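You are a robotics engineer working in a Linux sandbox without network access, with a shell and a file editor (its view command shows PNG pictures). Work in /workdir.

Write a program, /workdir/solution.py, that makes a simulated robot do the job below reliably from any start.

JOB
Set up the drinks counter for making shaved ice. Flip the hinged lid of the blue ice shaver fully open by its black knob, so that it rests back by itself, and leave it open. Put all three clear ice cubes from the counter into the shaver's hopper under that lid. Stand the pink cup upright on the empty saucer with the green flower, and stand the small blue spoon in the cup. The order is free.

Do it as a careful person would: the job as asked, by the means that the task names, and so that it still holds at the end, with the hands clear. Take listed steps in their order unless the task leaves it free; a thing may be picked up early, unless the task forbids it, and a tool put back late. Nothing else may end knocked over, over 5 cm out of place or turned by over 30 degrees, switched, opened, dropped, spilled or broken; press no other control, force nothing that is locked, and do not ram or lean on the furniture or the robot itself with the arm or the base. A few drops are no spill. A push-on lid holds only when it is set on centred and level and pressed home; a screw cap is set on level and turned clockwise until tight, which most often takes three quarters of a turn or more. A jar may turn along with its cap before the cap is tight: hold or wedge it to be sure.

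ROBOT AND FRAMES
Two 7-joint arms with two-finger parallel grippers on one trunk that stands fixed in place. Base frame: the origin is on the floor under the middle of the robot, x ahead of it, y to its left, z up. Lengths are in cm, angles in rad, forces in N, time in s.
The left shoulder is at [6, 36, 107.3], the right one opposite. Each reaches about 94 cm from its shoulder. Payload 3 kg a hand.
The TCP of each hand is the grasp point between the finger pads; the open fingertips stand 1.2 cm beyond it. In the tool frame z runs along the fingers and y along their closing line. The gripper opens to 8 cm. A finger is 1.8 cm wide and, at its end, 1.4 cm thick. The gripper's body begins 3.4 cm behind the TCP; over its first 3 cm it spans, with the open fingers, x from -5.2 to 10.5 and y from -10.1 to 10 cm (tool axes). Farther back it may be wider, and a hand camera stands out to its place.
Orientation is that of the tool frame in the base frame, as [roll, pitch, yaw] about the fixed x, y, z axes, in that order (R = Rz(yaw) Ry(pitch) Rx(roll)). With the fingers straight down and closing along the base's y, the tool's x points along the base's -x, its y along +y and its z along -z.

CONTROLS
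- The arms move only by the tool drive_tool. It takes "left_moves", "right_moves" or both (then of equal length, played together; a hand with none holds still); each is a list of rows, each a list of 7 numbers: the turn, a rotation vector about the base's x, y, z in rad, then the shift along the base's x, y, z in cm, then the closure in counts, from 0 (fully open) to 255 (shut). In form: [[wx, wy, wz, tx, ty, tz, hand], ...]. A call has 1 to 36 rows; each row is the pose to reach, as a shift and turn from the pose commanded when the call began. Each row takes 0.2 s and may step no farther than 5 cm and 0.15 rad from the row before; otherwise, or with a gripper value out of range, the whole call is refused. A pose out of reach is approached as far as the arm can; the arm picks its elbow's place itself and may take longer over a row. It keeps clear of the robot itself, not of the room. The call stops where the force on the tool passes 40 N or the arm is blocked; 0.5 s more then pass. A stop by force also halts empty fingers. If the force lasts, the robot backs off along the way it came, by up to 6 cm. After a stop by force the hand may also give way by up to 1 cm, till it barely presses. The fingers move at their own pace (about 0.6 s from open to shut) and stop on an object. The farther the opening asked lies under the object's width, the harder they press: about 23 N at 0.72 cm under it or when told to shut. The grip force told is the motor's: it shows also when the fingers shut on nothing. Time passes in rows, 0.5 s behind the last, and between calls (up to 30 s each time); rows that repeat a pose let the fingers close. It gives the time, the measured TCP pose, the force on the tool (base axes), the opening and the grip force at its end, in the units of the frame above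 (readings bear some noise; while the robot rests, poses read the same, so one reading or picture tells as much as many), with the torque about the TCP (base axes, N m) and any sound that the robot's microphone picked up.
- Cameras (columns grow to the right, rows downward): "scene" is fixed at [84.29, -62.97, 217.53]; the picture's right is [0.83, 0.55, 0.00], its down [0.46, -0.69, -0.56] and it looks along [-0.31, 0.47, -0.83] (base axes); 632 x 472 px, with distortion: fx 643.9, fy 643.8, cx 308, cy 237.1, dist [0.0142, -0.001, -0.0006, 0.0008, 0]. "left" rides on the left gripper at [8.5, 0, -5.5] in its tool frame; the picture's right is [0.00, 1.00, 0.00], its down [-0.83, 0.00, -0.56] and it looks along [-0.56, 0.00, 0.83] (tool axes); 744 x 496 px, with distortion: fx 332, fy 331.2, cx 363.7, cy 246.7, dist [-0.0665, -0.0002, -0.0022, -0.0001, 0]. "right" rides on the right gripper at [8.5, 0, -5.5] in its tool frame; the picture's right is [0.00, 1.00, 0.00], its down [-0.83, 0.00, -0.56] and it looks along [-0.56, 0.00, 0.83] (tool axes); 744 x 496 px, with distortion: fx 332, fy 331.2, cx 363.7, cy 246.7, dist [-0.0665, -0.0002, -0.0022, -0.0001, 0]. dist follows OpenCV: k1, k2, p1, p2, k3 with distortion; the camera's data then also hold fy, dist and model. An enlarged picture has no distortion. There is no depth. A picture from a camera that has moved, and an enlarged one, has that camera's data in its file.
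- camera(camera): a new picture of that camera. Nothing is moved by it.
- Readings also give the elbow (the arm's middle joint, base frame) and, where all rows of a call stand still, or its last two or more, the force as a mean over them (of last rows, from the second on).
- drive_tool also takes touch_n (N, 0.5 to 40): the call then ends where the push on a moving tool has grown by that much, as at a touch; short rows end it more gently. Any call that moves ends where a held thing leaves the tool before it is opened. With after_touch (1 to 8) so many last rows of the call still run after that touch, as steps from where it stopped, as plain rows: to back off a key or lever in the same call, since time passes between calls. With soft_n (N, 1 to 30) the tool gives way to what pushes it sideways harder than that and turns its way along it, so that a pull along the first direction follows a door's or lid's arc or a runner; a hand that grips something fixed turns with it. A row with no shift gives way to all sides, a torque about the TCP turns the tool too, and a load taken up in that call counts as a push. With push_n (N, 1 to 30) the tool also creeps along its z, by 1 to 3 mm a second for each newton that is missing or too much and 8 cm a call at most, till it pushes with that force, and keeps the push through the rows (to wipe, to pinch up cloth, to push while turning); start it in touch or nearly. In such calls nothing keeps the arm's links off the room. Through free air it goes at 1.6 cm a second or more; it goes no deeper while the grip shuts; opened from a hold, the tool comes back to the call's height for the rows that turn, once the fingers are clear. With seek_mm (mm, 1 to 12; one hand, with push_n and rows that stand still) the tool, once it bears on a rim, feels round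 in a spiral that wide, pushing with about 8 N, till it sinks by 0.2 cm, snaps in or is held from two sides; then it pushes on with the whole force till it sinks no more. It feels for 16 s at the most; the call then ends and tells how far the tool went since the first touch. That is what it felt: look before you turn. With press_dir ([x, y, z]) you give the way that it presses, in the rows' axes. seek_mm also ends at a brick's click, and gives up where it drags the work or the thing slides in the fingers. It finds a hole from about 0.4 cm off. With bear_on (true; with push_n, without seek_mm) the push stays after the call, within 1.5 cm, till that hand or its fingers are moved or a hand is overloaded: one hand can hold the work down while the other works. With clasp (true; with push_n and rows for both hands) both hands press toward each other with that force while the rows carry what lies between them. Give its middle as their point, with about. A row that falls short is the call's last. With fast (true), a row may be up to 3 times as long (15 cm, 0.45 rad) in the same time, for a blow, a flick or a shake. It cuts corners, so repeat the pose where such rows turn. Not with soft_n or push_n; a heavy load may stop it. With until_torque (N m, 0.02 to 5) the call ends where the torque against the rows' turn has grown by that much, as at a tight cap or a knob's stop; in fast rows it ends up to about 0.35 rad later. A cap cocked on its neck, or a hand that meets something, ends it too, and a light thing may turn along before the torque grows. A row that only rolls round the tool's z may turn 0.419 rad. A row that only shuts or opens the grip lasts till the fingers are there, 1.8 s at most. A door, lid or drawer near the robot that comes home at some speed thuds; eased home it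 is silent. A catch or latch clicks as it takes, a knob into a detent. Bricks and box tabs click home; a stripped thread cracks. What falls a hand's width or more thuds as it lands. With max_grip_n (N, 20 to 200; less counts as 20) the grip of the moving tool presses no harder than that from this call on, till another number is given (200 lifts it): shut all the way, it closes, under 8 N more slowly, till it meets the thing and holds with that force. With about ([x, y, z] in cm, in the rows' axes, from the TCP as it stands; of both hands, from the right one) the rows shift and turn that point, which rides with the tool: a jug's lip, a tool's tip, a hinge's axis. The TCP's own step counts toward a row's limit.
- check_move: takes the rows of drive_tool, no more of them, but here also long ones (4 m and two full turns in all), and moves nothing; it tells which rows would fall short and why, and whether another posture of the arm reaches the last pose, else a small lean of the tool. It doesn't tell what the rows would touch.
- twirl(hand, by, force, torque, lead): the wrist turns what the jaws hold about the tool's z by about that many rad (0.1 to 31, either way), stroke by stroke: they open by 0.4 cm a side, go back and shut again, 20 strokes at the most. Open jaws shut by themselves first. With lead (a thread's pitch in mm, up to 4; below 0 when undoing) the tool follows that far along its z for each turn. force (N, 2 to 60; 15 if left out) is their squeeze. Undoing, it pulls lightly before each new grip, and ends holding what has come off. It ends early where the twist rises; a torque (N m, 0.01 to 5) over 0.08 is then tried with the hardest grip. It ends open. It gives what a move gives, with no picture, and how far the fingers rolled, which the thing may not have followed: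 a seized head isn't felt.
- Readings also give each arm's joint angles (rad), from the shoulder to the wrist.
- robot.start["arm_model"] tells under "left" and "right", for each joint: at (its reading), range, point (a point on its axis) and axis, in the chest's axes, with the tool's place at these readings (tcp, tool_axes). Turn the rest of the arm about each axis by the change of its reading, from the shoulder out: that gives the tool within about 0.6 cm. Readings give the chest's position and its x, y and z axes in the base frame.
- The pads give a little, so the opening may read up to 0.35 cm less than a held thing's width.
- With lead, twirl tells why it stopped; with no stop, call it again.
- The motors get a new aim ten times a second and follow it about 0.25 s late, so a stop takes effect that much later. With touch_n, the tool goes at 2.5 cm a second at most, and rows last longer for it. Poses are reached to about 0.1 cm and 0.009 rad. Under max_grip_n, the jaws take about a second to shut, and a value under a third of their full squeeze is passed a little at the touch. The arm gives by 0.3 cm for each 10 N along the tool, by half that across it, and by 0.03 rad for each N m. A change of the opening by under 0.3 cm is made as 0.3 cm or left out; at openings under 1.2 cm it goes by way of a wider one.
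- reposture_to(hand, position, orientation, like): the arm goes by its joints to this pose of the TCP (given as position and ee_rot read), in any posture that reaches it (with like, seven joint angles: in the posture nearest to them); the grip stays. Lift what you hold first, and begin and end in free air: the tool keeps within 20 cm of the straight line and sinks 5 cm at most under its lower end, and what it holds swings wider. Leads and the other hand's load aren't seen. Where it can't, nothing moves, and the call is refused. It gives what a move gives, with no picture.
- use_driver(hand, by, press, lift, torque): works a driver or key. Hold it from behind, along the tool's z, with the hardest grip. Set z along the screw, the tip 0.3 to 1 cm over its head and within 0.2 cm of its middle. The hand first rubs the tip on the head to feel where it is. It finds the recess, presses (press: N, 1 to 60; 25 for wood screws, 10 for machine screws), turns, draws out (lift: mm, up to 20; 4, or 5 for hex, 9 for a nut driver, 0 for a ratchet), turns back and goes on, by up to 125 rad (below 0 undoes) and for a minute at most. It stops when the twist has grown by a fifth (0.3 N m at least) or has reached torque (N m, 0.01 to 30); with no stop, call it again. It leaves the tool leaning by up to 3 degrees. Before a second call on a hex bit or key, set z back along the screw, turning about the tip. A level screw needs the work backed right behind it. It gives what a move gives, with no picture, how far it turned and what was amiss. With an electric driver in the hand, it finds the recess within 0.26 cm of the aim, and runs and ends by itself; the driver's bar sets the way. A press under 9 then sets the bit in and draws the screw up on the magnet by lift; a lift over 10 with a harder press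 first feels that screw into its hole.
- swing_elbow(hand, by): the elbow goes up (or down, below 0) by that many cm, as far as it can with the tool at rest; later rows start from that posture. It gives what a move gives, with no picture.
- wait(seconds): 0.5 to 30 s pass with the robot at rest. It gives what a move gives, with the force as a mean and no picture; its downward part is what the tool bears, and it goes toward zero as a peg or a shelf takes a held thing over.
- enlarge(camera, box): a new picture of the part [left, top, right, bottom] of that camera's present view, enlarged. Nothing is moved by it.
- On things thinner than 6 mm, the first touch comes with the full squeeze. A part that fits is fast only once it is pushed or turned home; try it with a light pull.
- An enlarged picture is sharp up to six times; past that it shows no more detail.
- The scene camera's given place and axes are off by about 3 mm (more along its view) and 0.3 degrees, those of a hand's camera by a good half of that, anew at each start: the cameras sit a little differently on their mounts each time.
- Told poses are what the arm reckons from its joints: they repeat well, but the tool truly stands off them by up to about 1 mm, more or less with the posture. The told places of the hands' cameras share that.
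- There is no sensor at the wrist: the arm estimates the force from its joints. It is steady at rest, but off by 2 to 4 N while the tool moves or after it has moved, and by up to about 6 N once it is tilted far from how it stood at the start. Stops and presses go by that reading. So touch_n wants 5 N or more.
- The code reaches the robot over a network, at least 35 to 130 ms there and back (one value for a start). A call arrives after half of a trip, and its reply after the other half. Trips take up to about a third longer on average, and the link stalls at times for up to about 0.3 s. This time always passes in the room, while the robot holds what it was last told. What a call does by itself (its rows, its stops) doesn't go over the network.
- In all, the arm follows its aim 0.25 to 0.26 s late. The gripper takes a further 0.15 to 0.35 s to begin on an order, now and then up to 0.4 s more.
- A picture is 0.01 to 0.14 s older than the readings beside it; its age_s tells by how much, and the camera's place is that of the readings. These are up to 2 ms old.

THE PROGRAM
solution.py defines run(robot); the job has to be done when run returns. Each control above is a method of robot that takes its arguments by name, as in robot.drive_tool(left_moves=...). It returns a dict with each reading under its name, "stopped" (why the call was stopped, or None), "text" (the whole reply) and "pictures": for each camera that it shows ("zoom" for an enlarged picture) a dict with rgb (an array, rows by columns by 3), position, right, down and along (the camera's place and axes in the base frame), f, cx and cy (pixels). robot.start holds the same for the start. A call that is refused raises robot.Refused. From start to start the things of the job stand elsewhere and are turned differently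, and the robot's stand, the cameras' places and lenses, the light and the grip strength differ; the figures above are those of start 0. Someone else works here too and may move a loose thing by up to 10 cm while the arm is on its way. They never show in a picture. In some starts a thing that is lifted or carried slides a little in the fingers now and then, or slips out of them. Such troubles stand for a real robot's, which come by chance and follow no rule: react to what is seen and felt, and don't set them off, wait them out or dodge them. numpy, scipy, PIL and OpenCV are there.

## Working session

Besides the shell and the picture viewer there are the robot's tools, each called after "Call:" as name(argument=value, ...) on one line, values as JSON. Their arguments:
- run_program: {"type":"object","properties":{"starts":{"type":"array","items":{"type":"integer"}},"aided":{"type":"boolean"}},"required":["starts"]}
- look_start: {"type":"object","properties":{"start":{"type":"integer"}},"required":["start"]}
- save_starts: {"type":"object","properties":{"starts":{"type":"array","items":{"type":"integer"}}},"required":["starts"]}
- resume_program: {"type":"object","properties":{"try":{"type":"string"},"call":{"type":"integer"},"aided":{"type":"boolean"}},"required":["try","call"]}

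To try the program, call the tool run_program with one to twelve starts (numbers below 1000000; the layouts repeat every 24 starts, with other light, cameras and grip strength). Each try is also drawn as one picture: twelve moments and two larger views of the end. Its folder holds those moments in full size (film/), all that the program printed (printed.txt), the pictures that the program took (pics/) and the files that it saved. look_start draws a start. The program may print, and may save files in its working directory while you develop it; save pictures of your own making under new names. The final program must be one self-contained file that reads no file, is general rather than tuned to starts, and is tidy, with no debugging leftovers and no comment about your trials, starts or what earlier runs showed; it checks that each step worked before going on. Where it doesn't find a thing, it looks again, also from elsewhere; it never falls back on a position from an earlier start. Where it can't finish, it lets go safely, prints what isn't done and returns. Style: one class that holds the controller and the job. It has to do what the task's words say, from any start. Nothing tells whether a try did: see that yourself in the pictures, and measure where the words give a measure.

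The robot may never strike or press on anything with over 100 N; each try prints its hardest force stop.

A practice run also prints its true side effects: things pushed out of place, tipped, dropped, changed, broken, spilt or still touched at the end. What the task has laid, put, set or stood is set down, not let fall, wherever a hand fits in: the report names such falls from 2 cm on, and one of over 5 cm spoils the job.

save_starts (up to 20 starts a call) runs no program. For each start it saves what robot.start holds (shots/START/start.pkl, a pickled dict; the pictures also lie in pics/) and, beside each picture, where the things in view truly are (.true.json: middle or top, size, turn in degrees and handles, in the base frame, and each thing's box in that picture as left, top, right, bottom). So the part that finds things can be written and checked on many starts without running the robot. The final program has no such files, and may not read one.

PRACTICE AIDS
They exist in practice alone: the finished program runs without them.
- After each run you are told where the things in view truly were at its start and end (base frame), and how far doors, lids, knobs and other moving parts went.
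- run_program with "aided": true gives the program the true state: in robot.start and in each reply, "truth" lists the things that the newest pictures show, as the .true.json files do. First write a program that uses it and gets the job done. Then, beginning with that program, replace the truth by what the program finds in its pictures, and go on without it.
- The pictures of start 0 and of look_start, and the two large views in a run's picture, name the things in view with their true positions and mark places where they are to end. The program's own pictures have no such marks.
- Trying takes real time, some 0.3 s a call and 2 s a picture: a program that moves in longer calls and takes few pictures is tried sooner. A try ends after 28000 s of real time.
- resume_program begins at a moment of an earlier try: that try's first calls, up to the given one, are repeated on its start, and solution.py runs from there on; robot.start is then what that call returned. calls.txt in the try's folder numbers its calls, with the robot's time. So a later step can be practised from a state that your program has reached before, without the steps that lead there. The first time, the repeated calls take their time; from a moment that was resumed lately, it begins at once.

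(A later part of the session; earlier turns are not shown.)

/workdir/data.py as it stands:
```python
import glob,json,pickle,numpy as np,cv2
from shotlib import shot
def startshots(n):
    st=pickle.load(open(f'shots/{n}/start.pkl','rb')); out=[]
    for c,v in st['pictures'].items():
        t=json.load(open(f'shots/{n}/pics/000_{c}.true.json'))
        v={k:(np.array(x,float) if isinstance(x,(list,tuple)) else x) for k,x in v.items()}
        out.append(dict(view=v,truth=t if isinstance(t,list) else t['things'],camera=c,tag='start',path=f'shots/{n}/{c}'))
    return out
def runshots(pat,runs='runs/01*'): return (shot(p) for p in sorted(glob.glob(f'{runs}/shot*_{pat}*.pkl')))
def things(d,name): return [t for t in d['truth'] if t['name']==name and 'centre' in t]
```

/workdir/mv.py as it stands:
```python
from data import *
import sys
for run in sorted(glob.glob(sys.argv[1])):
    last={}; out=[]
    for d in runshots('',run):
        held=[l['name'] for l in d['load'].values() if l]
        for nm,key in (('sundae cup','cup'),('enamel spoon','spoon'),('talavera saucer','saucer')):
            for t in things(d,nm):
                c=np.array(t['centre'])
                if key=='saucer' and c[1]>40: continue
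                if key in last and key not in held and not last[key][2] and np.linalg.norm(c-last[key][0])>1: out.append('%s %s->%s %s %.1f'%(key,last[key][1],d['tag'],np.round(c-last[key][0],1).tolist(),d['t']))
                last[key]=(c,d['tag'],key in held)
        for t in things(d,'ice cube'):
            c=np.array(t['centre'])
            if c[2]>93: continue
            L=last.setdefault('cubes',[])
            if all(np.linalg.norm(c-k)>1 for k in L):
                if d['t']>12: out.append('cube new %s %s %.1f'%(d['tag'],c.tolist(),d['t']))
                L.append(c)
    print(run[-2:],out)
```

Call:
run_program(starts=[60,61,62,63,64,65,66,67,68,69,70,71], aided=true)

```text
start 60: the program ran to its end; ended at 275 s after 161 calls; force stops 0; side effects: none; picture: runs/012_start60/film.png
truly, at the start (base frame, cm): ice shaver lid middle [69.8, -8.0, 116.5], turned to -0.0 degrees (shut 0.0, open 110.0); ice cube middle [48.0, 9.3, 91.3], turned -67.0 degrees; ice shaver hopper top [70.0, -8.0, 110.4], turned -90.0 degrees; ice cube middle [74.8, 15.7, 91.3], turned 180.0 degrees; ice cube middle [61.1, 13.2, 91.3], turned -48.0 degrees; sundae cup middle [49.0, -25.1, 93.3], turned -138.0 degrees; talavera saucer middle [51.8, 29.7, 91.0], turned 173.0 degrees; enamel spoon middle [46.4, -9.5, 90.2], turned -119.0 degrees; sundae cup top [49.0, -25.1, 90.4], turned -138.0 degrees; ice shaver crank middle [70.0, -18.5, 114.4], turned to 0.0 degrees (shut 0.0, open 360.0)
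truly, at the end (base frame, cm): ice shaver lid middle [77.8, -8.0, 121.9], turned to 110.0 degrees (shut 0.0, open 110.0); ice cube middle [68.4, -8.8, 111.7], turned -149.0 degrees; ice cube middle [72.1, -8.4, 111.8], turned 116.0 degrees; ice cube middle [72.4, -8.7, 114.5], turned -105.0 degrees; sundae cup middle [51.8, 29.9, 94.3], turned -133.0 degrees; talavera saucer middle [51.8, 29.7, 91.0], turned 173.0 degrees; enamel spoon middle [50.1, 31.6, 96.0], turned -46.0 degrees; sundae cup top [51.8, 29.9, 91.4], turned -133.0 degrees
truly, parts that move: ice shaver lid turns from 0 (shut) to 110 (open) degrees: -0 at the start, -0 to 110 on the way, 110 at the end; ice shaver crank turns from 0 (shut) to 360 (open) degrees: 0 at the start, 0 to 0 on the way, 0 at the end; rotary grater crank turns from 0 (shut) to 360 (open) degrees: 0 at the start, 0 to 0 on the way, 0 at the end; street window right first slat turns from 0 (shut) to 88 (open) degrees: 0 at the start, 0 to 0 on the way, 0 at the end; fourth drinks drawer slides from 0 (shut) to 340 (open) mm: 0 at the start, 0 to 0 on the way, 0 at the end; third drinks drawer slides from 0 (shut) to 340 (open) mm: 0 at the start, 0 to 0 on the way, 0 at the end

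start 61: the program ran to its end; ended at 290 s after 166 calls; force stops 0; side effects: none; picture: runs/012_start61/film.png
truly, at the start (base frame, cm): ice shaver lid middle [54.8, -3.0, 116.5], turned to -0.0 degrees (shut 0.0, open 110.0); ice cube middle [51.8, 18.5, 91.3], turned -13.0 degrees; ice cube middle [31.9, 13.9, 91.3], turned 125.0 degrees; ice cube middle [53.2, 9.4, 91.3], turned -102.0 degrees; sundae cup middle [37.0, -15.0, 93.3], turned 90.0 degrees; talavera saucer middle [35.4, 32.1, 91.0], turned 97.0 degrees; enamel spoon middle [30.4, -1.4, 90.2], turned 60.0 degrees; sundae cup top [37.0, -15.0, 90.4], turned 90.0 degrees; rotary grater crank middle [65.9, 35.0, 110.9], turned to 0.0 degrees (shut 0.0, open 360.0); ice shaver crank middle [55.0, -13.5, 114.4], turned to 0.0 degrees (shut 0.0, open 360.0); rotary grater middle [57.5, 35.0, 102.7], turned -90.0 degrees
truly, at the end (base frame, cm): ice shaver lid middle [62.7, -3.0, 121.9], turned to 109.1 degrees (shut 0.0, open 110.0); ice cube middle [52.7, -3.4, 111.7], turned 7.0 degrees; ice shaver hopper top [55.0, -3.0, 110.4], turned -90.0 degrees; ice cube middle [55.2, -2.1, 113.8], turned 20.0 degrees; ice cube middle [57.6, -3.6, 111.7], turned 0.0 degrees; sundae cup middle [35.4, 32.1, 94.3], turned 95.0 degrees; talavera saucer middle [35.4, 32.1, 91.0], turned 97.0 degrees; enamel spoon middle [33.7, 30.4, 96.0], turned 45.0 degrees; sundae cup top [35.4, 32.1, 91.4], turned 95.0 degrees; ice shaver crank middle [55.0, -13.5, 114.4], turned to 0.0 degrees (shut 0.0, open 360.0)
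truly, parts that move: ice shaver lid turns from 0 (shut) to 110 (open) degrees: -0 at the start, -0 to 109.1 on the way, 109.1 at the end; rotary grater crank turns from 0 (shut) to 360 (open) degrees: 0 at the start, 0 to 0 on the way, 0 at the end; ice shaver crank turns from 0 (shut) to 360 (open) degrees: 0 at the start, 0 to 0 on the way, 0 at the end; street window right first slat turns from 0 (shut) to 88 (open) degrees: 0 at the start, 0 to 0 on the way, 0 at the end; street window left first slat turns from 0 (shut) to 88 (open) degrees: 0 at the start, 0 to 0 on the way, 0 at the end; street window right second slat turns from 0 (shut) to 88 (open) degrees: 0 at the start, 0 to 0 on the way, 0 at the end; fourth drinks drawer slides from 0 (shut) to 340 (open) mm: 0 at the start, 0 to 0 on the way, 0 at the end
Setback: the right hand was held up (stopped in row 5 (right hand): the force on the tool changed by as much as was asked; the commanded pose now lies on the row's line, as far along as the tool got).

start 62: the program ran to its end; ended at 295 s after 169 calls; force stops 0; side effects: none; picture: runs/012_start62/film.png
truly, at the start (base frame, cm): ice shaver lid middle [54.8, -3.0, 116.5], turned to -0.0 degrees (shut 0.0, open 110.0); ice cube middle [54.8, 20.5, 91.3], turned -96.0 degrees; ice cube middle [35.4, 19.8, 91.3], turned -49.0 degrees; ice cube middle [64.6, 9.7, 91.3], turned -141.0 degrees; sundae cup middle [51.6, -18.9, 93.3], turned 172.0 degrees; talavera saucer middle [43.5, 35.0, 91.0], turned 112.0 degrees; enamel spoon middle [39.1, 11.3, 90.2], turned -173.0 degrees; sundae cup top [51.6, -18.9, 90.4], turned 172.0 degrees; ice shaver crank middle [55.0, -13.5, 114.4], turned to 0.0 degrees (shut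 0.0, open 360.0); rotary grater crank middle [65.9, 35.0, 110.9], turned to 0.0 degrees (shut 0.0, open 360.0); ice shaver middle [55.0, -3.0, 103.0], turned -90.0 degrees
truly, at the end (base frame, cm): ice shaver lid middle [62.8, -3.0, 121.9], turned to 109.6 degrees (shut 0.0, open 110.0); ice cube middle [52.6, -4.2, 111.7], turned -169.0 degrees; ice shaver hopper top [55.0, -3.0, 110.4], turned -90.0 degrees; ice cube middle [57.1, -2.1, 111.7], turned -63.0 degrees; ice cube middle [55.5, -4.0, 114.0], turned -12.0 degrees; sundae cup middle [43.3, 34.9, 94.3], turned 137.0 degrees; talavera saucer middle [43.5, 35.0, 91.0], turned 112.0 degrees; enamel spoon middle [41.0, 35.4, 95.9], turned -13.0 degrees; sundae cup top [43.3, 34.9, 91.4], turned 137.0 degrees; ice shaver crank middle [55.1, -13.5, 114.4], turned to 0.0 degrees (shut 0.0, open 360.0)
truly, parts that move: ice shaver lid turns from 0 (shut) to 110 (open) degrees: -0 at the start, -0 to 109.6 on the way, 109.6 at the end; ice shaver crank turns from 0 (shut) to 360 (open) degrees: 0 at the start, 0 to 0 on the way, 0 at the end; rotary grater crank turns from 0 (shut) to 360 (open) degrees: 0 at the start, 0 to 0 on the way, 0 at the end; fourth drinks drawer slides from 0 (shut) to 340 (open) mm: 0 at the start, 0 to 0 on the way, 0 at the end; third drinks drawer slides from 0 (shut) to 340 (open) mm: 0 at the start, 0 to 0 on the way, 0 at the end

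start 63: the program ran to its end; ended at 256 s after 154 calls; force stops 0; side effects: none; picture: runs/012_start63/film.png
truly, at the start (base frame, cm): ice shaver lid middle [63.3, -18.0, 116.5], turned to -0.0 degrees (shut 0.0, open 110.0); ice cube middle [26.4, 2.1, 91.3], turned 126.0 degrees; ice cube middle [26.0, 11.3, 91.3], turned 88.0 degrees; ice cube middle [53.8, 4.4, 91.3], turned -140.0 degrees; sundae cup middle [36.9, -9.2, 93.3], turned 172.0 degrees; talavera saucer middle [41.5, 18.1, 91.0], turned 169.0 degrees; enamel spoon middle [39.1, -33.1, 90.2], turned 68.0 degrees; sundae cup top [36.9, -9.2, 90.4], turned 172.0 degrees; ice shaver crank middle [63.5, -28.5, 114.4], turned to -0.0 degrees (shut 0.0, open 360.0)
truly, at the end (base frame, cm): ice shaver lid middle [71.2, -18.1, 121.9], turned to 110.0 degrees (shut 0.0, open 110.0); ice cube middle [60.9, -19.7, 111.7], turned 164.0 degrees; ice shaver hopper top [63.4, -18.1, 110.4], turned -90.0 degrees; ice cube middle [64.4, -18.7, 111.7], turned -5.0 degrees; ice cube middle [63.3, -17.4, 114.3], turned -149.0 degrees; sundae cup middle [41.6, 18.1, 94.3], turned 178.0 degrees; talavera saucer middle [41.5, 18.1, 91.0], turned 169.0 degrees; enamel spoon middle [43.7, 19.3, 95.9], turned -150.0 degrees; sundae cup top [41.6, 18.1, 91.4], turned 178.0 degrees; ice shaver crank middle [63.5, -28.6, 114.4], turned to 0.0 degrees (shut 0.0, open 360.0)
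truly, parts that move: ice shaver lid turns from 0 (shut) to 110 (open) degrees: -0 at the start, -0 to 110 on the way, 110 at the end; ice shaver crank turns from 0 (shut) to 360 (open) degrees: -0 at the start, -0 to -0 on the way, 0 at the end; rotary grater crank turns from 0 (shut) to 360 (open) degrees: 0 at the start, 0 to 0 on the way, 0 at the end; street window left first slat turns from 0 (shut) to 88 (open) degrees: 0 at the start, 0 to 0 on the way, 0 at the end; street window left second slat turns from 0 (shut) to 88 (open) degrees: 0 at the start, 0 to 0 on the way, 0 at the end; street window right first slat turns from 0 (shut) to 88 (open) degrees: 0 at the start, 0 to 0 on the way, 0 at the end; street window right second slat turns from 0 (shut) to 88 (open) degrees: 0 at the start, 0 to 0 on the way, 0 at the end; fourth drinks drawer slides from 0 (shut) to 340 (open) mm: 0 at the start, 0 to 0 on the way, 0 at the end

start 64: the program ran to its end; ended at 261 s after 151 calls; force stops 0; side effects: none; picture: runs/012_start64/film.png
truly, at the start (base frame, cm): ice shaver lid middle [68.0, -3.0, 116.5], turned to -0.0 degrees (shut 0.0, open 110.0); ice cube middle [51.4, 17.1, 91.3], turned 11.0 degrees; ice cube middle [71.0, 17.8, 91.3], turned 42.0 degrees; ice cube middle [55.0, -3.8, 91.3], turned -95.0 degrees; sundae cup middle [47.4, -13.7, 93.3], turned -92.0 degrees; talavera saucer middle [40.1, 33.1, 91.0], turned 69.0 degrees; enamel spoon middle [33.0, -4.9, 90.2], turned 0.0 degrees; sundae cup top [47.4, -13.7, 90.4], turned -92.0 degrees; ice shaver crank middle [68.2, -13.5, 114.4], turned to -0.0 degrees (shut 0.0, open 360.0); street window right first slat middle [92.3, -31.8, 144.6], turned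 to 0.0 degrees (shut 0.0, open 88.0)
truly, at the end (base frame, cm): ice shaver lid middle [76.0, -3.0, 121.9], turned to 110.0 degrees (shut 0.0, open 110.0); ice cube middle [70.6, -4.8, 111.8], turned -134.0 degrees; ice shaver hopper top [68.2, -3.0, 110.4], turned -90.0 degrees; ice cube middle [68.4, -2.8, 111.7], turned 145.0 degrees; ice cube middle [65.0, -3.7, 111.8], turned 105.0 degrees; sundae cup middle [40.0, 33.1, 94.3], turned -88.0 degrees; talavera saucer middle [40.1, 33.1, 91.0], turned 69.0 degrees; enamel spoon middle [37.7, 32.5, 95.9], turned 16.0 degrees; sundae cup top [40.0, 33.1, 91.4], turned -88.0 degrees
truly, parts that move: ice shaver lid turns from 0 (shut) to 110 (open) degrees: -0 at the start, -0 to 110 on the way, 110 at the end; ice shaver crank turns from 0 (shut) to 360 (open) degrees: -0 at the start, -0 to -0 on the way, 0 at the end; street window right first slat turns from 0 (shut) to 88 (open) degrees: 0 at the start, 0 to 0 on the way, 0 at the end; rotary grater crank turns from 0 (shut) to 360 (open) degrees: 0 at the start, 0 to 0 on the way, 0 at the end; street window left first slat turns from 0 (shut) to 88 (open) degrees: 0 at the start, 0 to 0 on the way, 0 at the end; street window left lever turns from -44 (shut) to 44 (open) degrees: -44 at the start, -44 to -44 on the way, -44 at the end; street window right second slat turns from 0 (shut) to 88 (open) degrees: 0 at the start, 0 to 0 on the way, 0 at the end; fourth drinks drawer slides from 0 (shut) to 340 (open) mm: 0 at the start, 0 to 0 on the way, 0 at the end

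start 65: the program ran to its end; ended at 292 s after 174 calls; force stops 0; side effects: none; picture: runs/012_start65/film.png
truly, at the start (base frame, cm): ice shaver lid middle [64.8, -8.0, 116.5], turned to -0.0 degrees (shut 0.0, open 110.0); ice cube middle [44.7, 10.1, 91.3], turned -85.0 degrees; ice shaver hopper top [65.0, -8.0, 110.4], turned -90.0 degrees; ice cube middle [46.3, 15.6, 91.3], turned -172.0 degrees; ice cube middle [82.3, 9.6, 91.3], turned 131.0 degrees; sundae cup middle [45.9, -22.2, 93.3], turned 46.0 degrees; talavera saucer middle [53.5, 30.0, 91.0], turned 112.0 degrees; enamel spoon middle [45.7, 2.6, 90.2], turned 151.0 degrees; sundae cup top [45.9, -22.2, 90.4], turned 46.0 degrees; ice shaver crank middle [65.0, -18.5, 114.4], turned to 0.0 degrees (shut 0.0, open 360.0)
truly, at the end (base frame, cm): ice shaver lid middle [72.8, -8.0, 121.9], turned to 109.9 degrees (shut 0.0, open 110.0); ice cube middle [64.7, -7.3, 111.8], turned -48.0 degrees; ice shaver hopper top [65.0, -8.0, 110.4], turned -90.0 degrees; ice cube middle [62.0, -9.0, 111.7], turned 109.0 degrees; ice cube middle [68.6, -8.1, 111.7], turned 175.0 degrees; sundae cup middle [53.4, 30.0, 94.3], turned 20.0 degrees; talavera saucer middle [53.5, 30.0, 91.0], turned 112.0 degrees; enamel spoon middle [51.2, 30.9, 95.9], turned -19.0 degrees; sundae cup top [53.4, 30.0, 91.4], turned 20.0 degrees
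truly, parts that move: ice shaver lid turns from 0 (shut) to 110 (open) degrees: -0 at the start, -0 to 109.9 on the way, 109.9 at the end; ice shaver crank turns from 0 (shut) to 360 (open) degrees: 0 at the start, 0 to 0 on the way, 0 at the end; rotary grater crank turns from 0 (shut) to 360 (open) degrees: 0 at the start, 0 to 0 on the way, 0 at the end; fourth drinks drawer slides from 0 (shut) to 340 (open) mm: 0 at the start, 0 to 0 on the way, 0 at the end; third drinks drawer slides from 0 (shut) to 340 (open) mm: 0 at the start, 0 to 0 on the way, 0 at the end

start 66: the program ran to its end; ended at 269 s after 155 calls; force stops 0; side effects: none; picture: runs/012_start66/film.png
truly, at the start (base frame, cm): ice shaver lid middle [69.2, -8.0, 116.5], turned to -0.0 degrees (shut 0.0, open 110.0); ice cube middle [31.2, -2.9, 91.3], turned -8.0 degrees; ice cube middle [58.3, 10.6, 91.3], turned 143.0 degrees; ice cube middle [71.9, 11.9, 91.3], turned -166.0 degrees; sundae cup middle [51.8, -24.7, 93.3], turned 81.0 degrees; talavera saucer middle [43.3, 18.9, 91.0], turned 146.0 degrees; enamel spoon middle [43.7, -19.7, 90.2], turned -91.0 degrees; sundae cup top [51.8, -24.7, 90.4], turned 81.0 degrees; ice shaver crank middle [69.4, -18.5, 114.4], turned to -0.0 degrees (shut 0.0, open 360.0)
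truly, at the end (base frame, cm): ice shaver lid middle [77.2, -8.0, 121.9], turned to 110.0 degrees (shut 0.0, open 110.0); ice cube middle [66.9, -7.5, 111.8], turned -24.0 degrees; ice shaver hopper top [69.4, -8.0, 110.4], turned -90.0 degrees; ice cube middle [72.0, -10.8, 111.8], turned -118.0 degrees; ice cube middle [69.9, -8.7, 111.7], turned -29.0 degrees; sundae cup middle [43.2, 18.8, 94.3], turned 84.0 degrees; talavera saucer middle [43.3, 18.9, 91.0], turned 146.0 degrees; enamel spoon middle [41.0, 19.9, 95.9], turned -30.0 degrees; sundae cup top [43.2, 18.8, 91.4], turned 84.0 degrees
truly, parts that move: ice shaver lid turns from 0 (shut) to 110 (open) degrees: -0 at the start, -0 to 110 on the way, 110 at the end; ice shaver crank turns from 0 (shut) to 360 (open) degrees: -0 at the start, -0 to -0 on the way, 0 at the end; street window right first slat turns from 0 (shut) to 88 (open) degrees: 0 at the start, 0 to 0 on the way, 0 at the end; rotary grater crank turns from 0 (shut) to 360 (open) degrees: 0 at the start, 0 to 0 on the way, 0 at the end; street window left first slat turns from 0 (shut) to 88 (open) degrees: 0 at the start, 0 to 0 on the way, 0 at the end; street window left lever turns from -44 (shut) to 44 (open) degrees: -44 at the start, -44 to -44 on the way, -44 at the end; street window right second slat turns from 0 (shut) to 88 (open) degrees: 0 at the start, 0 to 0 on the way, 0 at the end; street window left second slat turns from 0 (shut) to 88 (open) degrees: 0 at the start, 0 to 0 on the way, 0 at the end

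start 67: the program ran to its end; ended at 301 s after 163 calls; force stops 0; side effects: none; picture: runs/012_start67/film.png
truly, at the start (base frame, cm): ice shaver lid middle [64.8, -13.0, 116.5], turned to -0.0 degrees (shut 0.0, open 110.0); ice cube middle [47.4, -7.8, 91.3], turned 4.0 degrees; ice cube middle [56.6, 1.6, 91.3], turned -90.0 degrees; ice cube middle [42.0, 8.1, 91.3], turned 19.0 degrees; sundae cup middle [42.2, -25.9, 93.3], turned 51.0 degrees; talavera saucer middle [43.8, 25.5, 91.0], turned 85.0 degrees; enamel spoon middle [39.7, -5.6, 90.2], turned 70.0 degrees; sundae cup top [42.2, -25.9, 90.4], turned 51.0 degrees; ice shaver crank middle [65.0, -23.5, 114.4], turned to 0.0 degrees (shut 0.0, open 360.0)
truly, at the end (base frame, cm): ice shaver lid middle [72.8, -13.0, 121.9], turned to 110.0 degrees (shut 0.0, open 110.0); ice cube middle [68.3, -12.2, 111.8], turned 66.0 degrees; ice shaver hopper top [65.0, -13.0, 110.4], turned -90.0 degrees; ice cube middle [64.6, -13.5, 111.7], turned -6.0 degrees; ice cube middle [67.0, -14.1, 114.4], turned -114.0 degrees; sundae cup middle [43.4, 25.9, 94.3], turned 52.0 degrees; talavera saucer middle [43.8, 25.5, 91.0], turned 85.0 degrees; enamel spoon middle [42.0, 23.9, 95.9], turned 58.0 degrees; sundae cup top [43.4, 25.9, 91.4], turned 52.0 degrees
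truly, parts that move: ice shaver lid turns from 0 (shut) to 110 (open) degrees: -0 at the start, -0 to 110 on the way, 110 at the end; ice shaver crank turns from 0 (shut) to 360 (open) degrees: 0 at the start, 0 to 0 on the way, 0 at the end; rotary grater crank turns from 0 (shut) to 360 (open) degrees: 0 at the start, 0 to 0 on the way, 0 at the end; fourth drinks drawer slides from 0 (shut) to 340 (open) mm: 0 at the start, 0 to 0 on the way, 0 at the end; third drinks drawer slides from 0 (shut) to 340 (open) mm: 0 at the start, 0 to 0 on the way, 0 at the end
Setback: the cube is not where it was seen.

start 68: the program ran to its end; ended at 260 s after 152 calls; force stops 0; side effects: none; picture: runs/012_start68/film.png
truly, at the start (base frame, cm): ice shaver lid middle [54.8, -13.0, 116.5], turned to -0.0 degrees (shut 0.0, open 110.0); ice cube middle [48.9, -0.9, 91.3], turned -78.0 degrees; ice shaver hopper top [55.0, -13.0, 110.4], turned -90.0 degrees; ice cube middle [29.0, -6.7, 91.3], turned 168.0 degrees; ice cube middle [38.9, -7.9, 91.3], turned -47.0 degrees; sundae cup middle [40.3, -30.1, 93.3], turned 127.0 degrees; talavera saucer middle [43.5, 25.0, 91.0], turned 112.0 degrees; enamel spoon middle [35.3, -14.9, 90.2], turned 17.0 degrees; sundae cup top [40.3, -30.1, 90.4], turned 127.0 degrees; ice shaver crank middle [55.0, -23.5, 114.4], turned to 0.0 degrees (shut 0.0, open 360.0); rotary grater crank middle [65.9, 25.0, 110.9], turned to 0.0 degrees (shut 0.0, open 360.0)
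truly, at the end (base frame, cm): ice shaver lid middle [62.8, -13.0, 121.9], turned to 110.0 degrees (shut 0.0, open 110.0); ice cube middle [51.8, -13.8, 111.8], turned -23.0 degrees; ice shaver hopper top [55.0, -13.1, 110.4], turned -90.0 degrees; ice cube middle [53.5, -10.1, 111.7], turned -172.0 degrees; ice cube middle [57.9, -14.1, 111.7], turned -61.0 degrees; sundae cup middle [43.6, 25.0, 94.3], turned 98.0 degrees; talavera saucer middle [43.5, 25.0, 91.0], turned 112.0 degrees; enamel spoon middle [41.2, 25.3, 95.9], turned -3.0 degrees; sundae cup top [43.6, 25.0, 91.4], turned 98.0 degrees; ice shaver crank middle [55.0, -23.6, 114.4], turned to 0.0 degrees (shut 0.0, open 360.0)
truly, parts that move: ice shaver lid turns from 0 (shut) to 110 (open) degrees: -0 at the start, -0 to 110 on the way, 110 at the end; ice shaver crank turns from 0 (shut) to 360 (open) degrees: 0 at the start, 0 to 0 on the way, 0 at the end; rotary grater crank turns from 0 (shut) to 360 (open) degrees: 0 at the start, 0 to 0 on the way, 0 at the end; street window left first slat turns from 0 (shut) to 88 (open) degrees: 0 at the start, 0 to 0 on the way, 0 at the end; street window right first slat turns from 0 (shut) to 88 (open) degrees: 0 at the start, 0 to 0 on the way, 0 at the end; street window left lever turns from -44 (shut) to 44 (open) degrees: -44 at the start, -44 to -44 on the way, -44 at the end; street window right second slat turns from 0 (shut) to 88 (open) degrees: 0 at the start, 0 to 0 on the way, 0 at the end; fourth drinks drawer slides from 0 (shut) to 340 (open) mm: 0 at the start, 0 to 0 on the way, 0 at the end

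start 69: the program ran to its end; ended at 257 s after 152 calls; force stops 0; side effects: none; picture: runs/012_start69/film.png
truly, at the start (base frame, cm): ice shaver lid middle [78.6, -13.0, 116.5], turned to -0.0 degrees (shut 0.0, open 110.0); ice cube middle [53.5, 3.2, 91.3], turned 131.0 degrees; ice cube middle [70.5, -0.3, 91.3], turned 57.0 degrees; ice cube middle [70.5, 11.9, 91.3], turned -113.0 degrees; sundae cup middle [54.7, -27.5, 93.3], turned -2.0 degrees; talavera saucer middle [55.6, 19.7, 91.0], turned 71.0 degrees; enamel spoon middle [57.3, -11.8, 90.2], turned -89.0 degrees; sundae cup top [54.7, -27.5, 90.4], turned -2.0 degrees
truly, at the end (base frame, cm): ice shaver lid middle [86.6, -13.0, 121.9], turned to 110.0 degrees (shut 0.0, open 110.0); ice cube middle [78.6, -13.4, 111.8], turned 49.0 degrees; ice shaver hopper top [78.8, -13.0, 110.4], turned -90.0 degrees; ice cube middle [81.6, -14.4, 114.5], turned -25.0 degrees; ice cube middle [81.9, -15.1, 111.8], turned 112.0 degrees; sundae cup middle [55.6, 19.8, 94.3], turned -5.0 degrees; talavera saucer middle [55.6, 19.7, 91.0], turned 71.0 degrees; enamel spoon middle [54.9, 22.0, 95.9], turned -74.0 degrees; sundae cup top [55.6, 19.8, 91.4], turned -5.0 degrees
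truly, parts that move: ice shaver lid turns from 0 (shut) to 110 (open) degrees: -0 at the start, -0 to 110 on the way, 110 at the end; ice shaver crank turns from 0 (shut) to 360 (open) degrees: -0 at the start, -0 to -0 on the way, 0 at the end; rotary grater crank turns from 0 (shut) to 360 (open) degrees: 0 at the start, 0 to 0 on the way, 0 at the end; street window right first slat turns from 0 (shut) to 88 (open) degrees: 0 at the start, 0 to 0 on the way, 0 at the end; street window left first slat turns from 0 (shut) to 88 (open) degrees: 0 at the start, 0 to 0 on the way, 0 at the end; fourth drinks drawer slides from 0 (shut) to 340 (open) mm: 0 at the start, 0 to 0 on the way, 0 at the end; third drinks drawer slides from 0 (shut) to 340 (open) mm: 0 at the start, 0 to 0 on the way, 0 at the end

start 70: the program ran to its end; ended at 373 s after 200 calls; force stops 0; side effects: cheese grater was pushed out of place; picture: runs/012_start70/film.png
truly, at the start (base frame, cm): ice shaver lid middle [77.8, -13.0, 116.5], turned to -0.0 degrees (shut 0.0, open 110.0); ice cube middle [52.6, 3.3, 91.3], turned -116.0 degrees; ice cube middle [81.0, 13.9, 91.3], turned 116.0 degrees; ice cube middle [52.2, 11.4, 91.3], turned 117.0 degrees; sundae cup middle [45.6, -15.7, 93.3], turned -101.0 degrees; talavera saucer middle [66.4, 25.0, 91.0], turned 112.0 degrees; enamel spoon middle [63.5, -15.9, 90.2], turned -75.0 degrees; sundae cup top [45.6, -15.7, 90.4], turned -101.0 degrees; ice shaver crank middle [78.0, -23.5, 114.4], turned to -0.0 degrees (shut 0.0, open 360.0)
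truly, at the end (base frame, cm): ice shaver lid middle [85.8, -13.0, 121.9], turned to 110.0 degrees (shut 0.0, open 110.0); ice cube middle [80.9, -12.6, 111.8], turned -23.0 degrees; ice cube middle [77.3, -13.1, 114.5], turned 63.0 degrees; ice cube middle [77.6, -13.3, 111.8], turned 79.0 degrees; sundae cup middle [66.5, 25.0, 94.3], turned -108.0 degrees; talavera saucer middle [66.4, 25.0, 91.0], turned 113.0 degrees; enamel spoon middle [66.5, 27.4, 96.0], turned -90.0 degrees; sundae cup top [66.5, 25.0, 91.4], turned -108.0 degrees
truly, parts that move: ice shaver lid turns from 0 (shut) to 110 (open) degrees: -0 at the start, -0 to 110 on the way, 110 at the end; ice shaver crank turns from 0 (shut) to 360 (open) degrees: -0 at the start, -0 to -0 on the way, 0 at the end; rotary grater crank turns from 0 (shut) to 360 (open) degrees: 0 at the start, -2.8 to 0 on the way, -2.8 at the end; street window right first slat turns from 0 (shut) to 88 (open) degrees: 0 at the start, 0 to 0 on the way, 0 at the end; street window left first slat turns from 0 (shut) to 88 (open) degrees: 0 at the start, 0 to 0 on the way, 0 at the end; street window right second slat turns from 0 (shut) to 88 (open) degrees: 0 at the start, 0 to 0 on the way, 0 at the end; fourth drinks drawer slides from 0 (shut) to 340 (open) mm: 0 at the start, 0 to 0 on the way, 0 at the end; third drinks drawer slides from 0 (shut) to 340 (open) mm: 0 at the start, 0 to 0 on the way, 0 at the end
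Setback: no free way for the right arm.
Setback: the left hand was held up (stopped in row 2 (left hand): the force on the tool changed by as much as was asked; the commanded pose now lies on the row's line, as far along as the tool got).

start 71: the program ran to its end; ended at 317 s after 186 calls; force stops 0; side effects: none; picture: runs/012_start71/film.png
truly, at the start (base frame, cm): ice shaver lid middle [68.7, -3.0, 116.5], turned to -0.0 degrees (shut 0.0, open 110.0); ice cube middle [30.8, 7.3, 91.3], turned 48.0 degrees; ice shaver hopper top [68.9, -3.0, 110.4], turned -90.0 degrees; ice cube middle [37.3, 5.5, 91.3], turned -23.0 degrees; ice cube middle [43.5, 5.8, 91.3], turned -61.0 degrees; sundae cup middle [48.3, -19.6, 93.3], turned -157.0 degrees; talavera saucer middle [47.2, 31.1, 91.0], turned 168.0 degrees; enamel spoon middle [48.6, -4.3, 90.2], turned -156.0 degrees; sundae cup top [48.3, -19.6, 90.4], turned -157.0 degrees; ice shaver crank middle [68.9, -13.5, 114.4], turned to -0.0 degrees (shut 0.0, open 360.0)
truly, at the end (base frame, cm): ice shaver lid middle [76.7, -3.0, 121.9], turned to 110.0 degrees (shut 0.0, open 110.0); ice cube middle [71.0, -4.1, 114.3], turned -18.0 degrees; ice shaver hopper top [68.9, -3.0, 110.4], turned -90.0 degrees; ice cube middle [70.4, -3.9, 111.7], turned -15.0 degrees; ice cube middle [66.9, -3.4, 111.7], turned -119.0 degrees; sundae cup middle [47.4, 31.2, 94.3], turned -160.0 degrees; talavera saucer middle [47.2, 31.1, 91.0], turned 168.0 degrees; enamel spoon middle [48.7, 33.3, 95.9], turned -119.0 degrees; sundae cup top [47.4, 31.2, 91.4], turned -160.0 degrees
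truly, parts that move: ice shaver lid turns from 0 (shut) to 110 (open) degrees: -0 at the start, -0 to 110 on the way, 110 at the end; ice shaver crank turns from 0 (shut) to 360 (open) degrees: -0 at the start, -0 to -0 on the way, 0 at the end; street window right first slat turns from 0 (shut) to 88 (open) degrees: 0 at the start, 0 to 0 on the way, 0 at the end; rotary grater crank turns from 0 (shut) to 360 (open) degrees: 0 at the start, 0 to 0 on the way, 0 at the end; street window left first slat turns from 0 (shut) to 88 (open) degrees: 0 at the start, 0 to 0 on the way, 0 at the end; street window right second slat turns from 0 (shut) to 88 (open) degrees: 0 at the start, 0 to 0 on the way, 0 at the end; fourth drinks drawer slides from 0 (shut) to 340 (open) mm: 0 at the start, 0 to 0 on the way, 0 at the end
Setback: the fingers did not close on the spoon.
```

```bash
cd /workdir; grep -v "^  *width" runs/012_start70/log.txt | cut -c1-250 | head -48
```

```text
  first_survey t=0 cpu=3.0 | shaver e[0.1,-0.0,0.0] m[0.57,0.57] | grater e[0.0,0.0,0.0] m[0.46,0.25]
STEP survey 0.0
  survey t=20 cpu=8.2 | shaver e[0.2,-0.0,0.0] m[0.62,0.62] | grater e[0.0,0.0,0.0] m[0.28,0.26] | cup e[0.1,-0.0,0.0] m[0.83,0.83] | saucer e[0.0,-0.1,0.0] m[0.7,0.17] | spoon e[0.2,-0.1,0.0] m[0.71,0.47] | cubes [0.1,-0.0,0.0] [0.1,-0.0,0.0] [0.1,-
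STEP open_lid 20.2
  inspect_shaver t=34 cpu=0.5 | shaver e[0.2,-0.2,0.0] m[0.51] lid 0.0/-0.0
  swing to 75
  follow_shaver t=40 cpu=0.3 | shaver e[0.1,0.3,0.0] m[0.39]
  inspect_shaver t=57 cpu=0.5 | shaver e[0.1,-0.1,0.0] m[0.49] lid 76.5/75.4
   settle 66.4 right touch [85.4,-13.2,125.5] [84.9,-13.2,125.6] [-2.4,-0.3,2.1] 0.0 []
  inspect_shaver t=70 cpu=0.5 | shaver e[0.1,-0.1,0.0] m[0.49] lid 110.0/110.0
STEP load_ice 70.5
  look_again t=78 cpu=0.3 | cubes [0.1,-0.1,0.0] [0.1,-0.0,0.0] [0.1,-0.0,0.0] m[0.89,0.8,0.74,0.42,0.4,0.37,0.34]
  release right 2.0
  follow_shaver t=90 cpu=0.3 | shaver e[0.1,-0.2,0.0] m[0.38]
   let go cube [79.8,-13.2,114.1] 4.12 94.5
STEP load_ice 99.3
  look_again t=106 cpu=0.3 | cubes [0.1,-0.1,0.0] [0.1,-0.0,0.0] m[0.79,0.68,0.46,0.42,0.37,0.37,0.32]
  release right 1.75
  follow_shaver t=118 cpu=0.3 | shaver e[0.1,-0.2,0.0] m[0.4]
   let go cube [75.9,-13.3,113.8] 4.42 123.3
STEP load_ice 128.2
Setback: no free way for the right arm.
STEP survey 130.4
  survey t=146 cpu=7.7 | shaver e[0.2,0.0,0.0] m[0.58,0.58] | grater e[-19.8,23.2,0.0] m[0.31,0.3] | cup e[0.1,-0.0,0.0] m[0.85,0.85] | saucer e[-0.0,-0.1,0.0] m[0.68,0.68] | spoon e[0.2,-0.1,0.0] m[0.66,0.66] | cubes [0.1,-0.0,0.0] m[0.86,0.46,0.45,
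STEP load_ice 145.8
  look_again t=162 cpu=0.3 | cubes [0.1,-0.1,0.0] m[0.92,0.87,0.44,0.43,0.38,0.34,0.33]
  release right 1.75
  follow_shaver t=175 cpu=0.3 | shaver e[0.1,-0.1,0.0] m[0.44]
   settle 179.6 right touch [77.4,-13.4,114.5] [77.4,-13.4,115.5] [-0.9,0.4,0.6] 2.77 []
   let go cube [77.7,-13.4,114.9] 4.57 179.6
STEP set_cup 184.5
  look_again t=195 cpu=0.2 | cup e[0.0,0.0,0.0] m[0.8,0.8]
  look_at_cup_and_saucer t=209 cpu=0.9 | cup e[0.1,0.0,-0.0] m[0.77,0.75] | saucer e[0.0,-0.1,0.0] m[0.64,0.64]
   settle 212.7 left touch [69.3,28.0,97.7] [69.4,28.0,99.2] [0.3,-1.1,1.8] 0.44 []
Setback: the left hand was held up (stopped in row 2 (left hand): the force on the tool changed by as much as was asked; the commanded pose now lies on the row's line, as far along as the tool got).
   settle 223.6 left touch [57.4,9.1,94.6] [57.4,9.2,95.1] [0.7,-1.2,1.2] 0.44 []
   let go cup [54.5,6.0,89.9] 2.44 223.6
STEP survey 226.3
  survey t=242 cpu=7.9 | shaver e[0.2,0.0,0.0] m[0.57,0.57] | grater e[-19.8,23.2,0.0] m[0.27,0.27] | cup e[0.1,-0.1,0.0] m[0.82,0.82] | saucer e[0.1,-0.1,0.0] m[0.67,0.67] | spoon e[0.2,-0.1,0.0] m[0.67,0.67] | cubes m[0.5,0.46,0.43,0.43,0.39,0.38] 
STEP set_cup 242.0
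  look_again t=255 cpu=0.2 | cup e[-0.0,-0.2,0.0] m[0.91,0.91]
  look_again t=258 cpu=0.2 | cup e[0.0,-0.1,0.0] m[0.91,0.91]
  look_again t=261 cpu=0.2 | cup e[0.1,-0.2,0.0] m[0.79,0.79]
  look_at_cup_and_saucer t=275 cpu=0.8 | cup e[0.1,-0.2,0.2] m[0.73,0.72] | saucer e[0.2,-0.2,0.0] m[0.68,0.68]
   settle 280.2 left touch [66.3,20.7,95.4] [66.4,20.6,96.1] [0.3,0.2,1.5] 0.26 []
   let go cup [66.6,24.7,91.1] 3.0 280.2
  inspect_cup t=291 cpu=0.5 | cup e[0.0,-0.1,0.0] m[0.74,0.74] | saucer e[0.2,-0.1,0.0] m[0.54,0.54]
STEP stand_spoon 291.1
```

```bash
cd /workdir && for n in 61 67 71; do grep -B4 -A2 Setback runs/012_start$n/log.txt | cut -c1-210; echo; done; python3 mv.py 'runs/012_*' | grep -v '\[\]'; cat k2.out
```

```text
   let go cube [55.7,-2.2,114.4] 4.12 145.7
STEP set_cup 150.3
  look_again t=157 cpu=0.2 | cup e[-0.1,0.0,0.0] m[0.78,0.78]
   settle 162.2 right touch [36.9,-10.6,95.0] [37.0,-10.1,97.3] [0.2,1.6,-1.3] 2.96 []
Setback: the right hand was held up (stopped in row 5 (right hand): the force on the tool changed by as much as was asked; the commanded pose now lies on the row's line, as far along as the tool got).
STEP survey 163.8
  survey t=178 cpu=8.4 | shaver e[0.1,-0.2,0.0] m[0.44,0.44] | grater e[-0.2,-0.2,0.0] m[0.44,0.24] | cup e[-0.1,-0.2,0.0] m[0.82,0.82] | saucer e[0.0,-0.2,0.0] m[0.71,0.71] | spoon e[-0.1,-0.2,0.0] m[0.78,0.78

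  follow_shaver t=83 cpu=0.3 | shaver e[-0.4,0.1,0.0] m[0.33]
   let go cube [66.5,-12.4,113.8] 4.09 88.5
STEP load_ice 93.2
  look_again t=102 cpu=0.3 | cubes [0.2,0.0,0.0] m[0.52,0.45,0.42,0.33,0.28,0.28,0.21]
Setback: the cube is not where it was seen.
STEP survey 101.5
  survey t=116 cpu=7.8 | shaver e[0.2,-0.0,0.0] m[0.51,0.5] | grater e[0.0,0.1,0.0] m[0.44,0.23] | cup e[0.1,-0.0,0.0] m[0.81,0.81] | saucer e[0.3,-0.0,0.0] m[0.73,0.73] | spoon e[0.1,-0.0,0.0] m[0.78,0.78] | c

  inspect_cup t=187 cpu=0.6 | cup e[-0.1,0.1,0.0] m[0.81,0.81] | saucer e[-0.1,0.1,0.0] m[0.72,0.72]
STEP stand_spoon 187.4
  look_again t=199 cpu=0.4 | spoon e[0.1,0.1,0.0] m[0.83,0.83]
   settle 208.0 right touch [52.1,-2.7,90.9] [52.1,-2.7,91.3] [0.2,-0.8,0.3] 2.73 []
Setback: the fingers did not close on the spoon.
STEP survey 214.9
  survey t=229 cpu=7.4 | shaver e[0.2,-0.1,0.0] m[0.49,0.19] | grater e[0.1,-0.2,0.0] m[0.45,0.45] | cup e[0.1,-0.1,0.0] m[0.81,0.81] | saucer e[0.3,-0.0,0.0] m[0.79,0.79] | spoon e[0.2,0.1,0.0] m[0.74,0.41] | 

61 ['cup look_again->scan [1.0, 7.3, 0.0] 168.5']
62 ['spoon look_again->look_again [-3.6, -10.3, 0.0] 223.3']
65 ['spoon look_again->look_again [-0.2, 5.9, 0.0] 225.6']
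70 ['cup survey->look_again [-1.5, 5.3, 0.0] 254.8', 'cup look_again->look_again [-1.0, 3.4, 0.0] 257.6']
71 ['spoon look_again->scan [-1.1, 8.9, 0.0] 218.8']
1 [74.7 -3. ] front 31.5:
     80: r11(b6 l113 r1)
     90:
     100:
     105:
     110:
2 [69.7 -8. ] front 31.5:
     80: l91(b-51 l92 r-19) r627(b9 l99 r10)
     90: l14(b-85 l87 r-2) r115(b6 l108 r0)
     100: l10(b-102 l83 r-4) r45(b72 l85 r11)
     105: l5(b-100 l84 r-2) r39(b78 l87 r9)
     110: l7(b-106 l84 r-5) r36(b93 l83 r4)
3 [74.3 -3. ] front 31.5:
     80: l1(b-12 l117 r-3) r9(b18 l111 r2)
     90:
     100:
     105:
     110:
4 [65. -8.] front 36.5:
     80: l883(b-7 l105 r-6) r1843(b0 l91 r-9)
     90: l438(b-50 l92 r-17) r1126(b1 l107 r1)
     100: l315(b-80 l83 r-14) r688(b4 l111 r1)
     105: l241(b-76 l86 r-6) r592(b58 l85 r0)
     110: l220(b-78 l86 r-7) r574(b62 l87 r-3)
8 [68.6 -3. ] front 26.5:
     80: l168(b-12 l104 r0) r230(b9 l103 r2)
     90: l5(b-78 l88 r-6) r8(b8 l112 r1)
     100: l1(b-124 l84 r-6)
     105:
     110:
11 [ 65. -13.] front 36.5:
     80: l477(b-9 l113 r-1) r2212(b4 l91 r12)
     90: l236(b-67 l86 r-13) r1274(b4 l104 r-5)
     100: l143(b-77 l88 r-7) r767(b58 l88 r2)
     105: l129(b-79 l88 r-9) r721(b9 l110 r1)
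     110: l103(b-88 l84 r-4) r677(b69 l80 r1)
12 [70. -8.] front 36.5:
     80: l69(b-17 l108 r-5) r711(b5 l100 r0)
     90: l24(b-98 l83 r-2) r291(b8 l111 r-4)
     100: l11(b-102 l86 r-4) r146(b74 l88 r-3)
     105: l3(b-107 l83 r-7) r136(b81 l87 r2)
     110: l7(b-126 l81 r-11) r105(b82 l85 r10)
16 [68.2 -3. ] front 26.5:
     80: l147(b-7 l104 r0) r298(b10 l99 r6)
     90: l15(b-57 l88 r-5) r33(b16 l107 r4)
     100: l2(b-125 l83 r-3)
     105:
     110:
18 [69.4 -8. ] front 26.5:
     80: l28(b-14 l110 r-4) r249(b7 l98 r0)
     90: l1(b-74 l87 r-1) r25(b10 l108 r2)
     100:
     105:
     110:
21 [ 78.8 -13. ] front 36.5:
     80: r9(b3 l112 r4)
     90:
     100:
     105:
     110:
22 [ 78. -13.] front 36.5:
     80: r9(b15 l107 r-1)
     90:
     100:
     105:
     110:
23 [68.9 -3. ] front 26.5:
     80: l117(b-13 l103 r0) r237(b6 l101 r-7)
     90: l3(b-18 l113 r-5) r14(b5 l116 r4)
     100:
     105:
     110:
```

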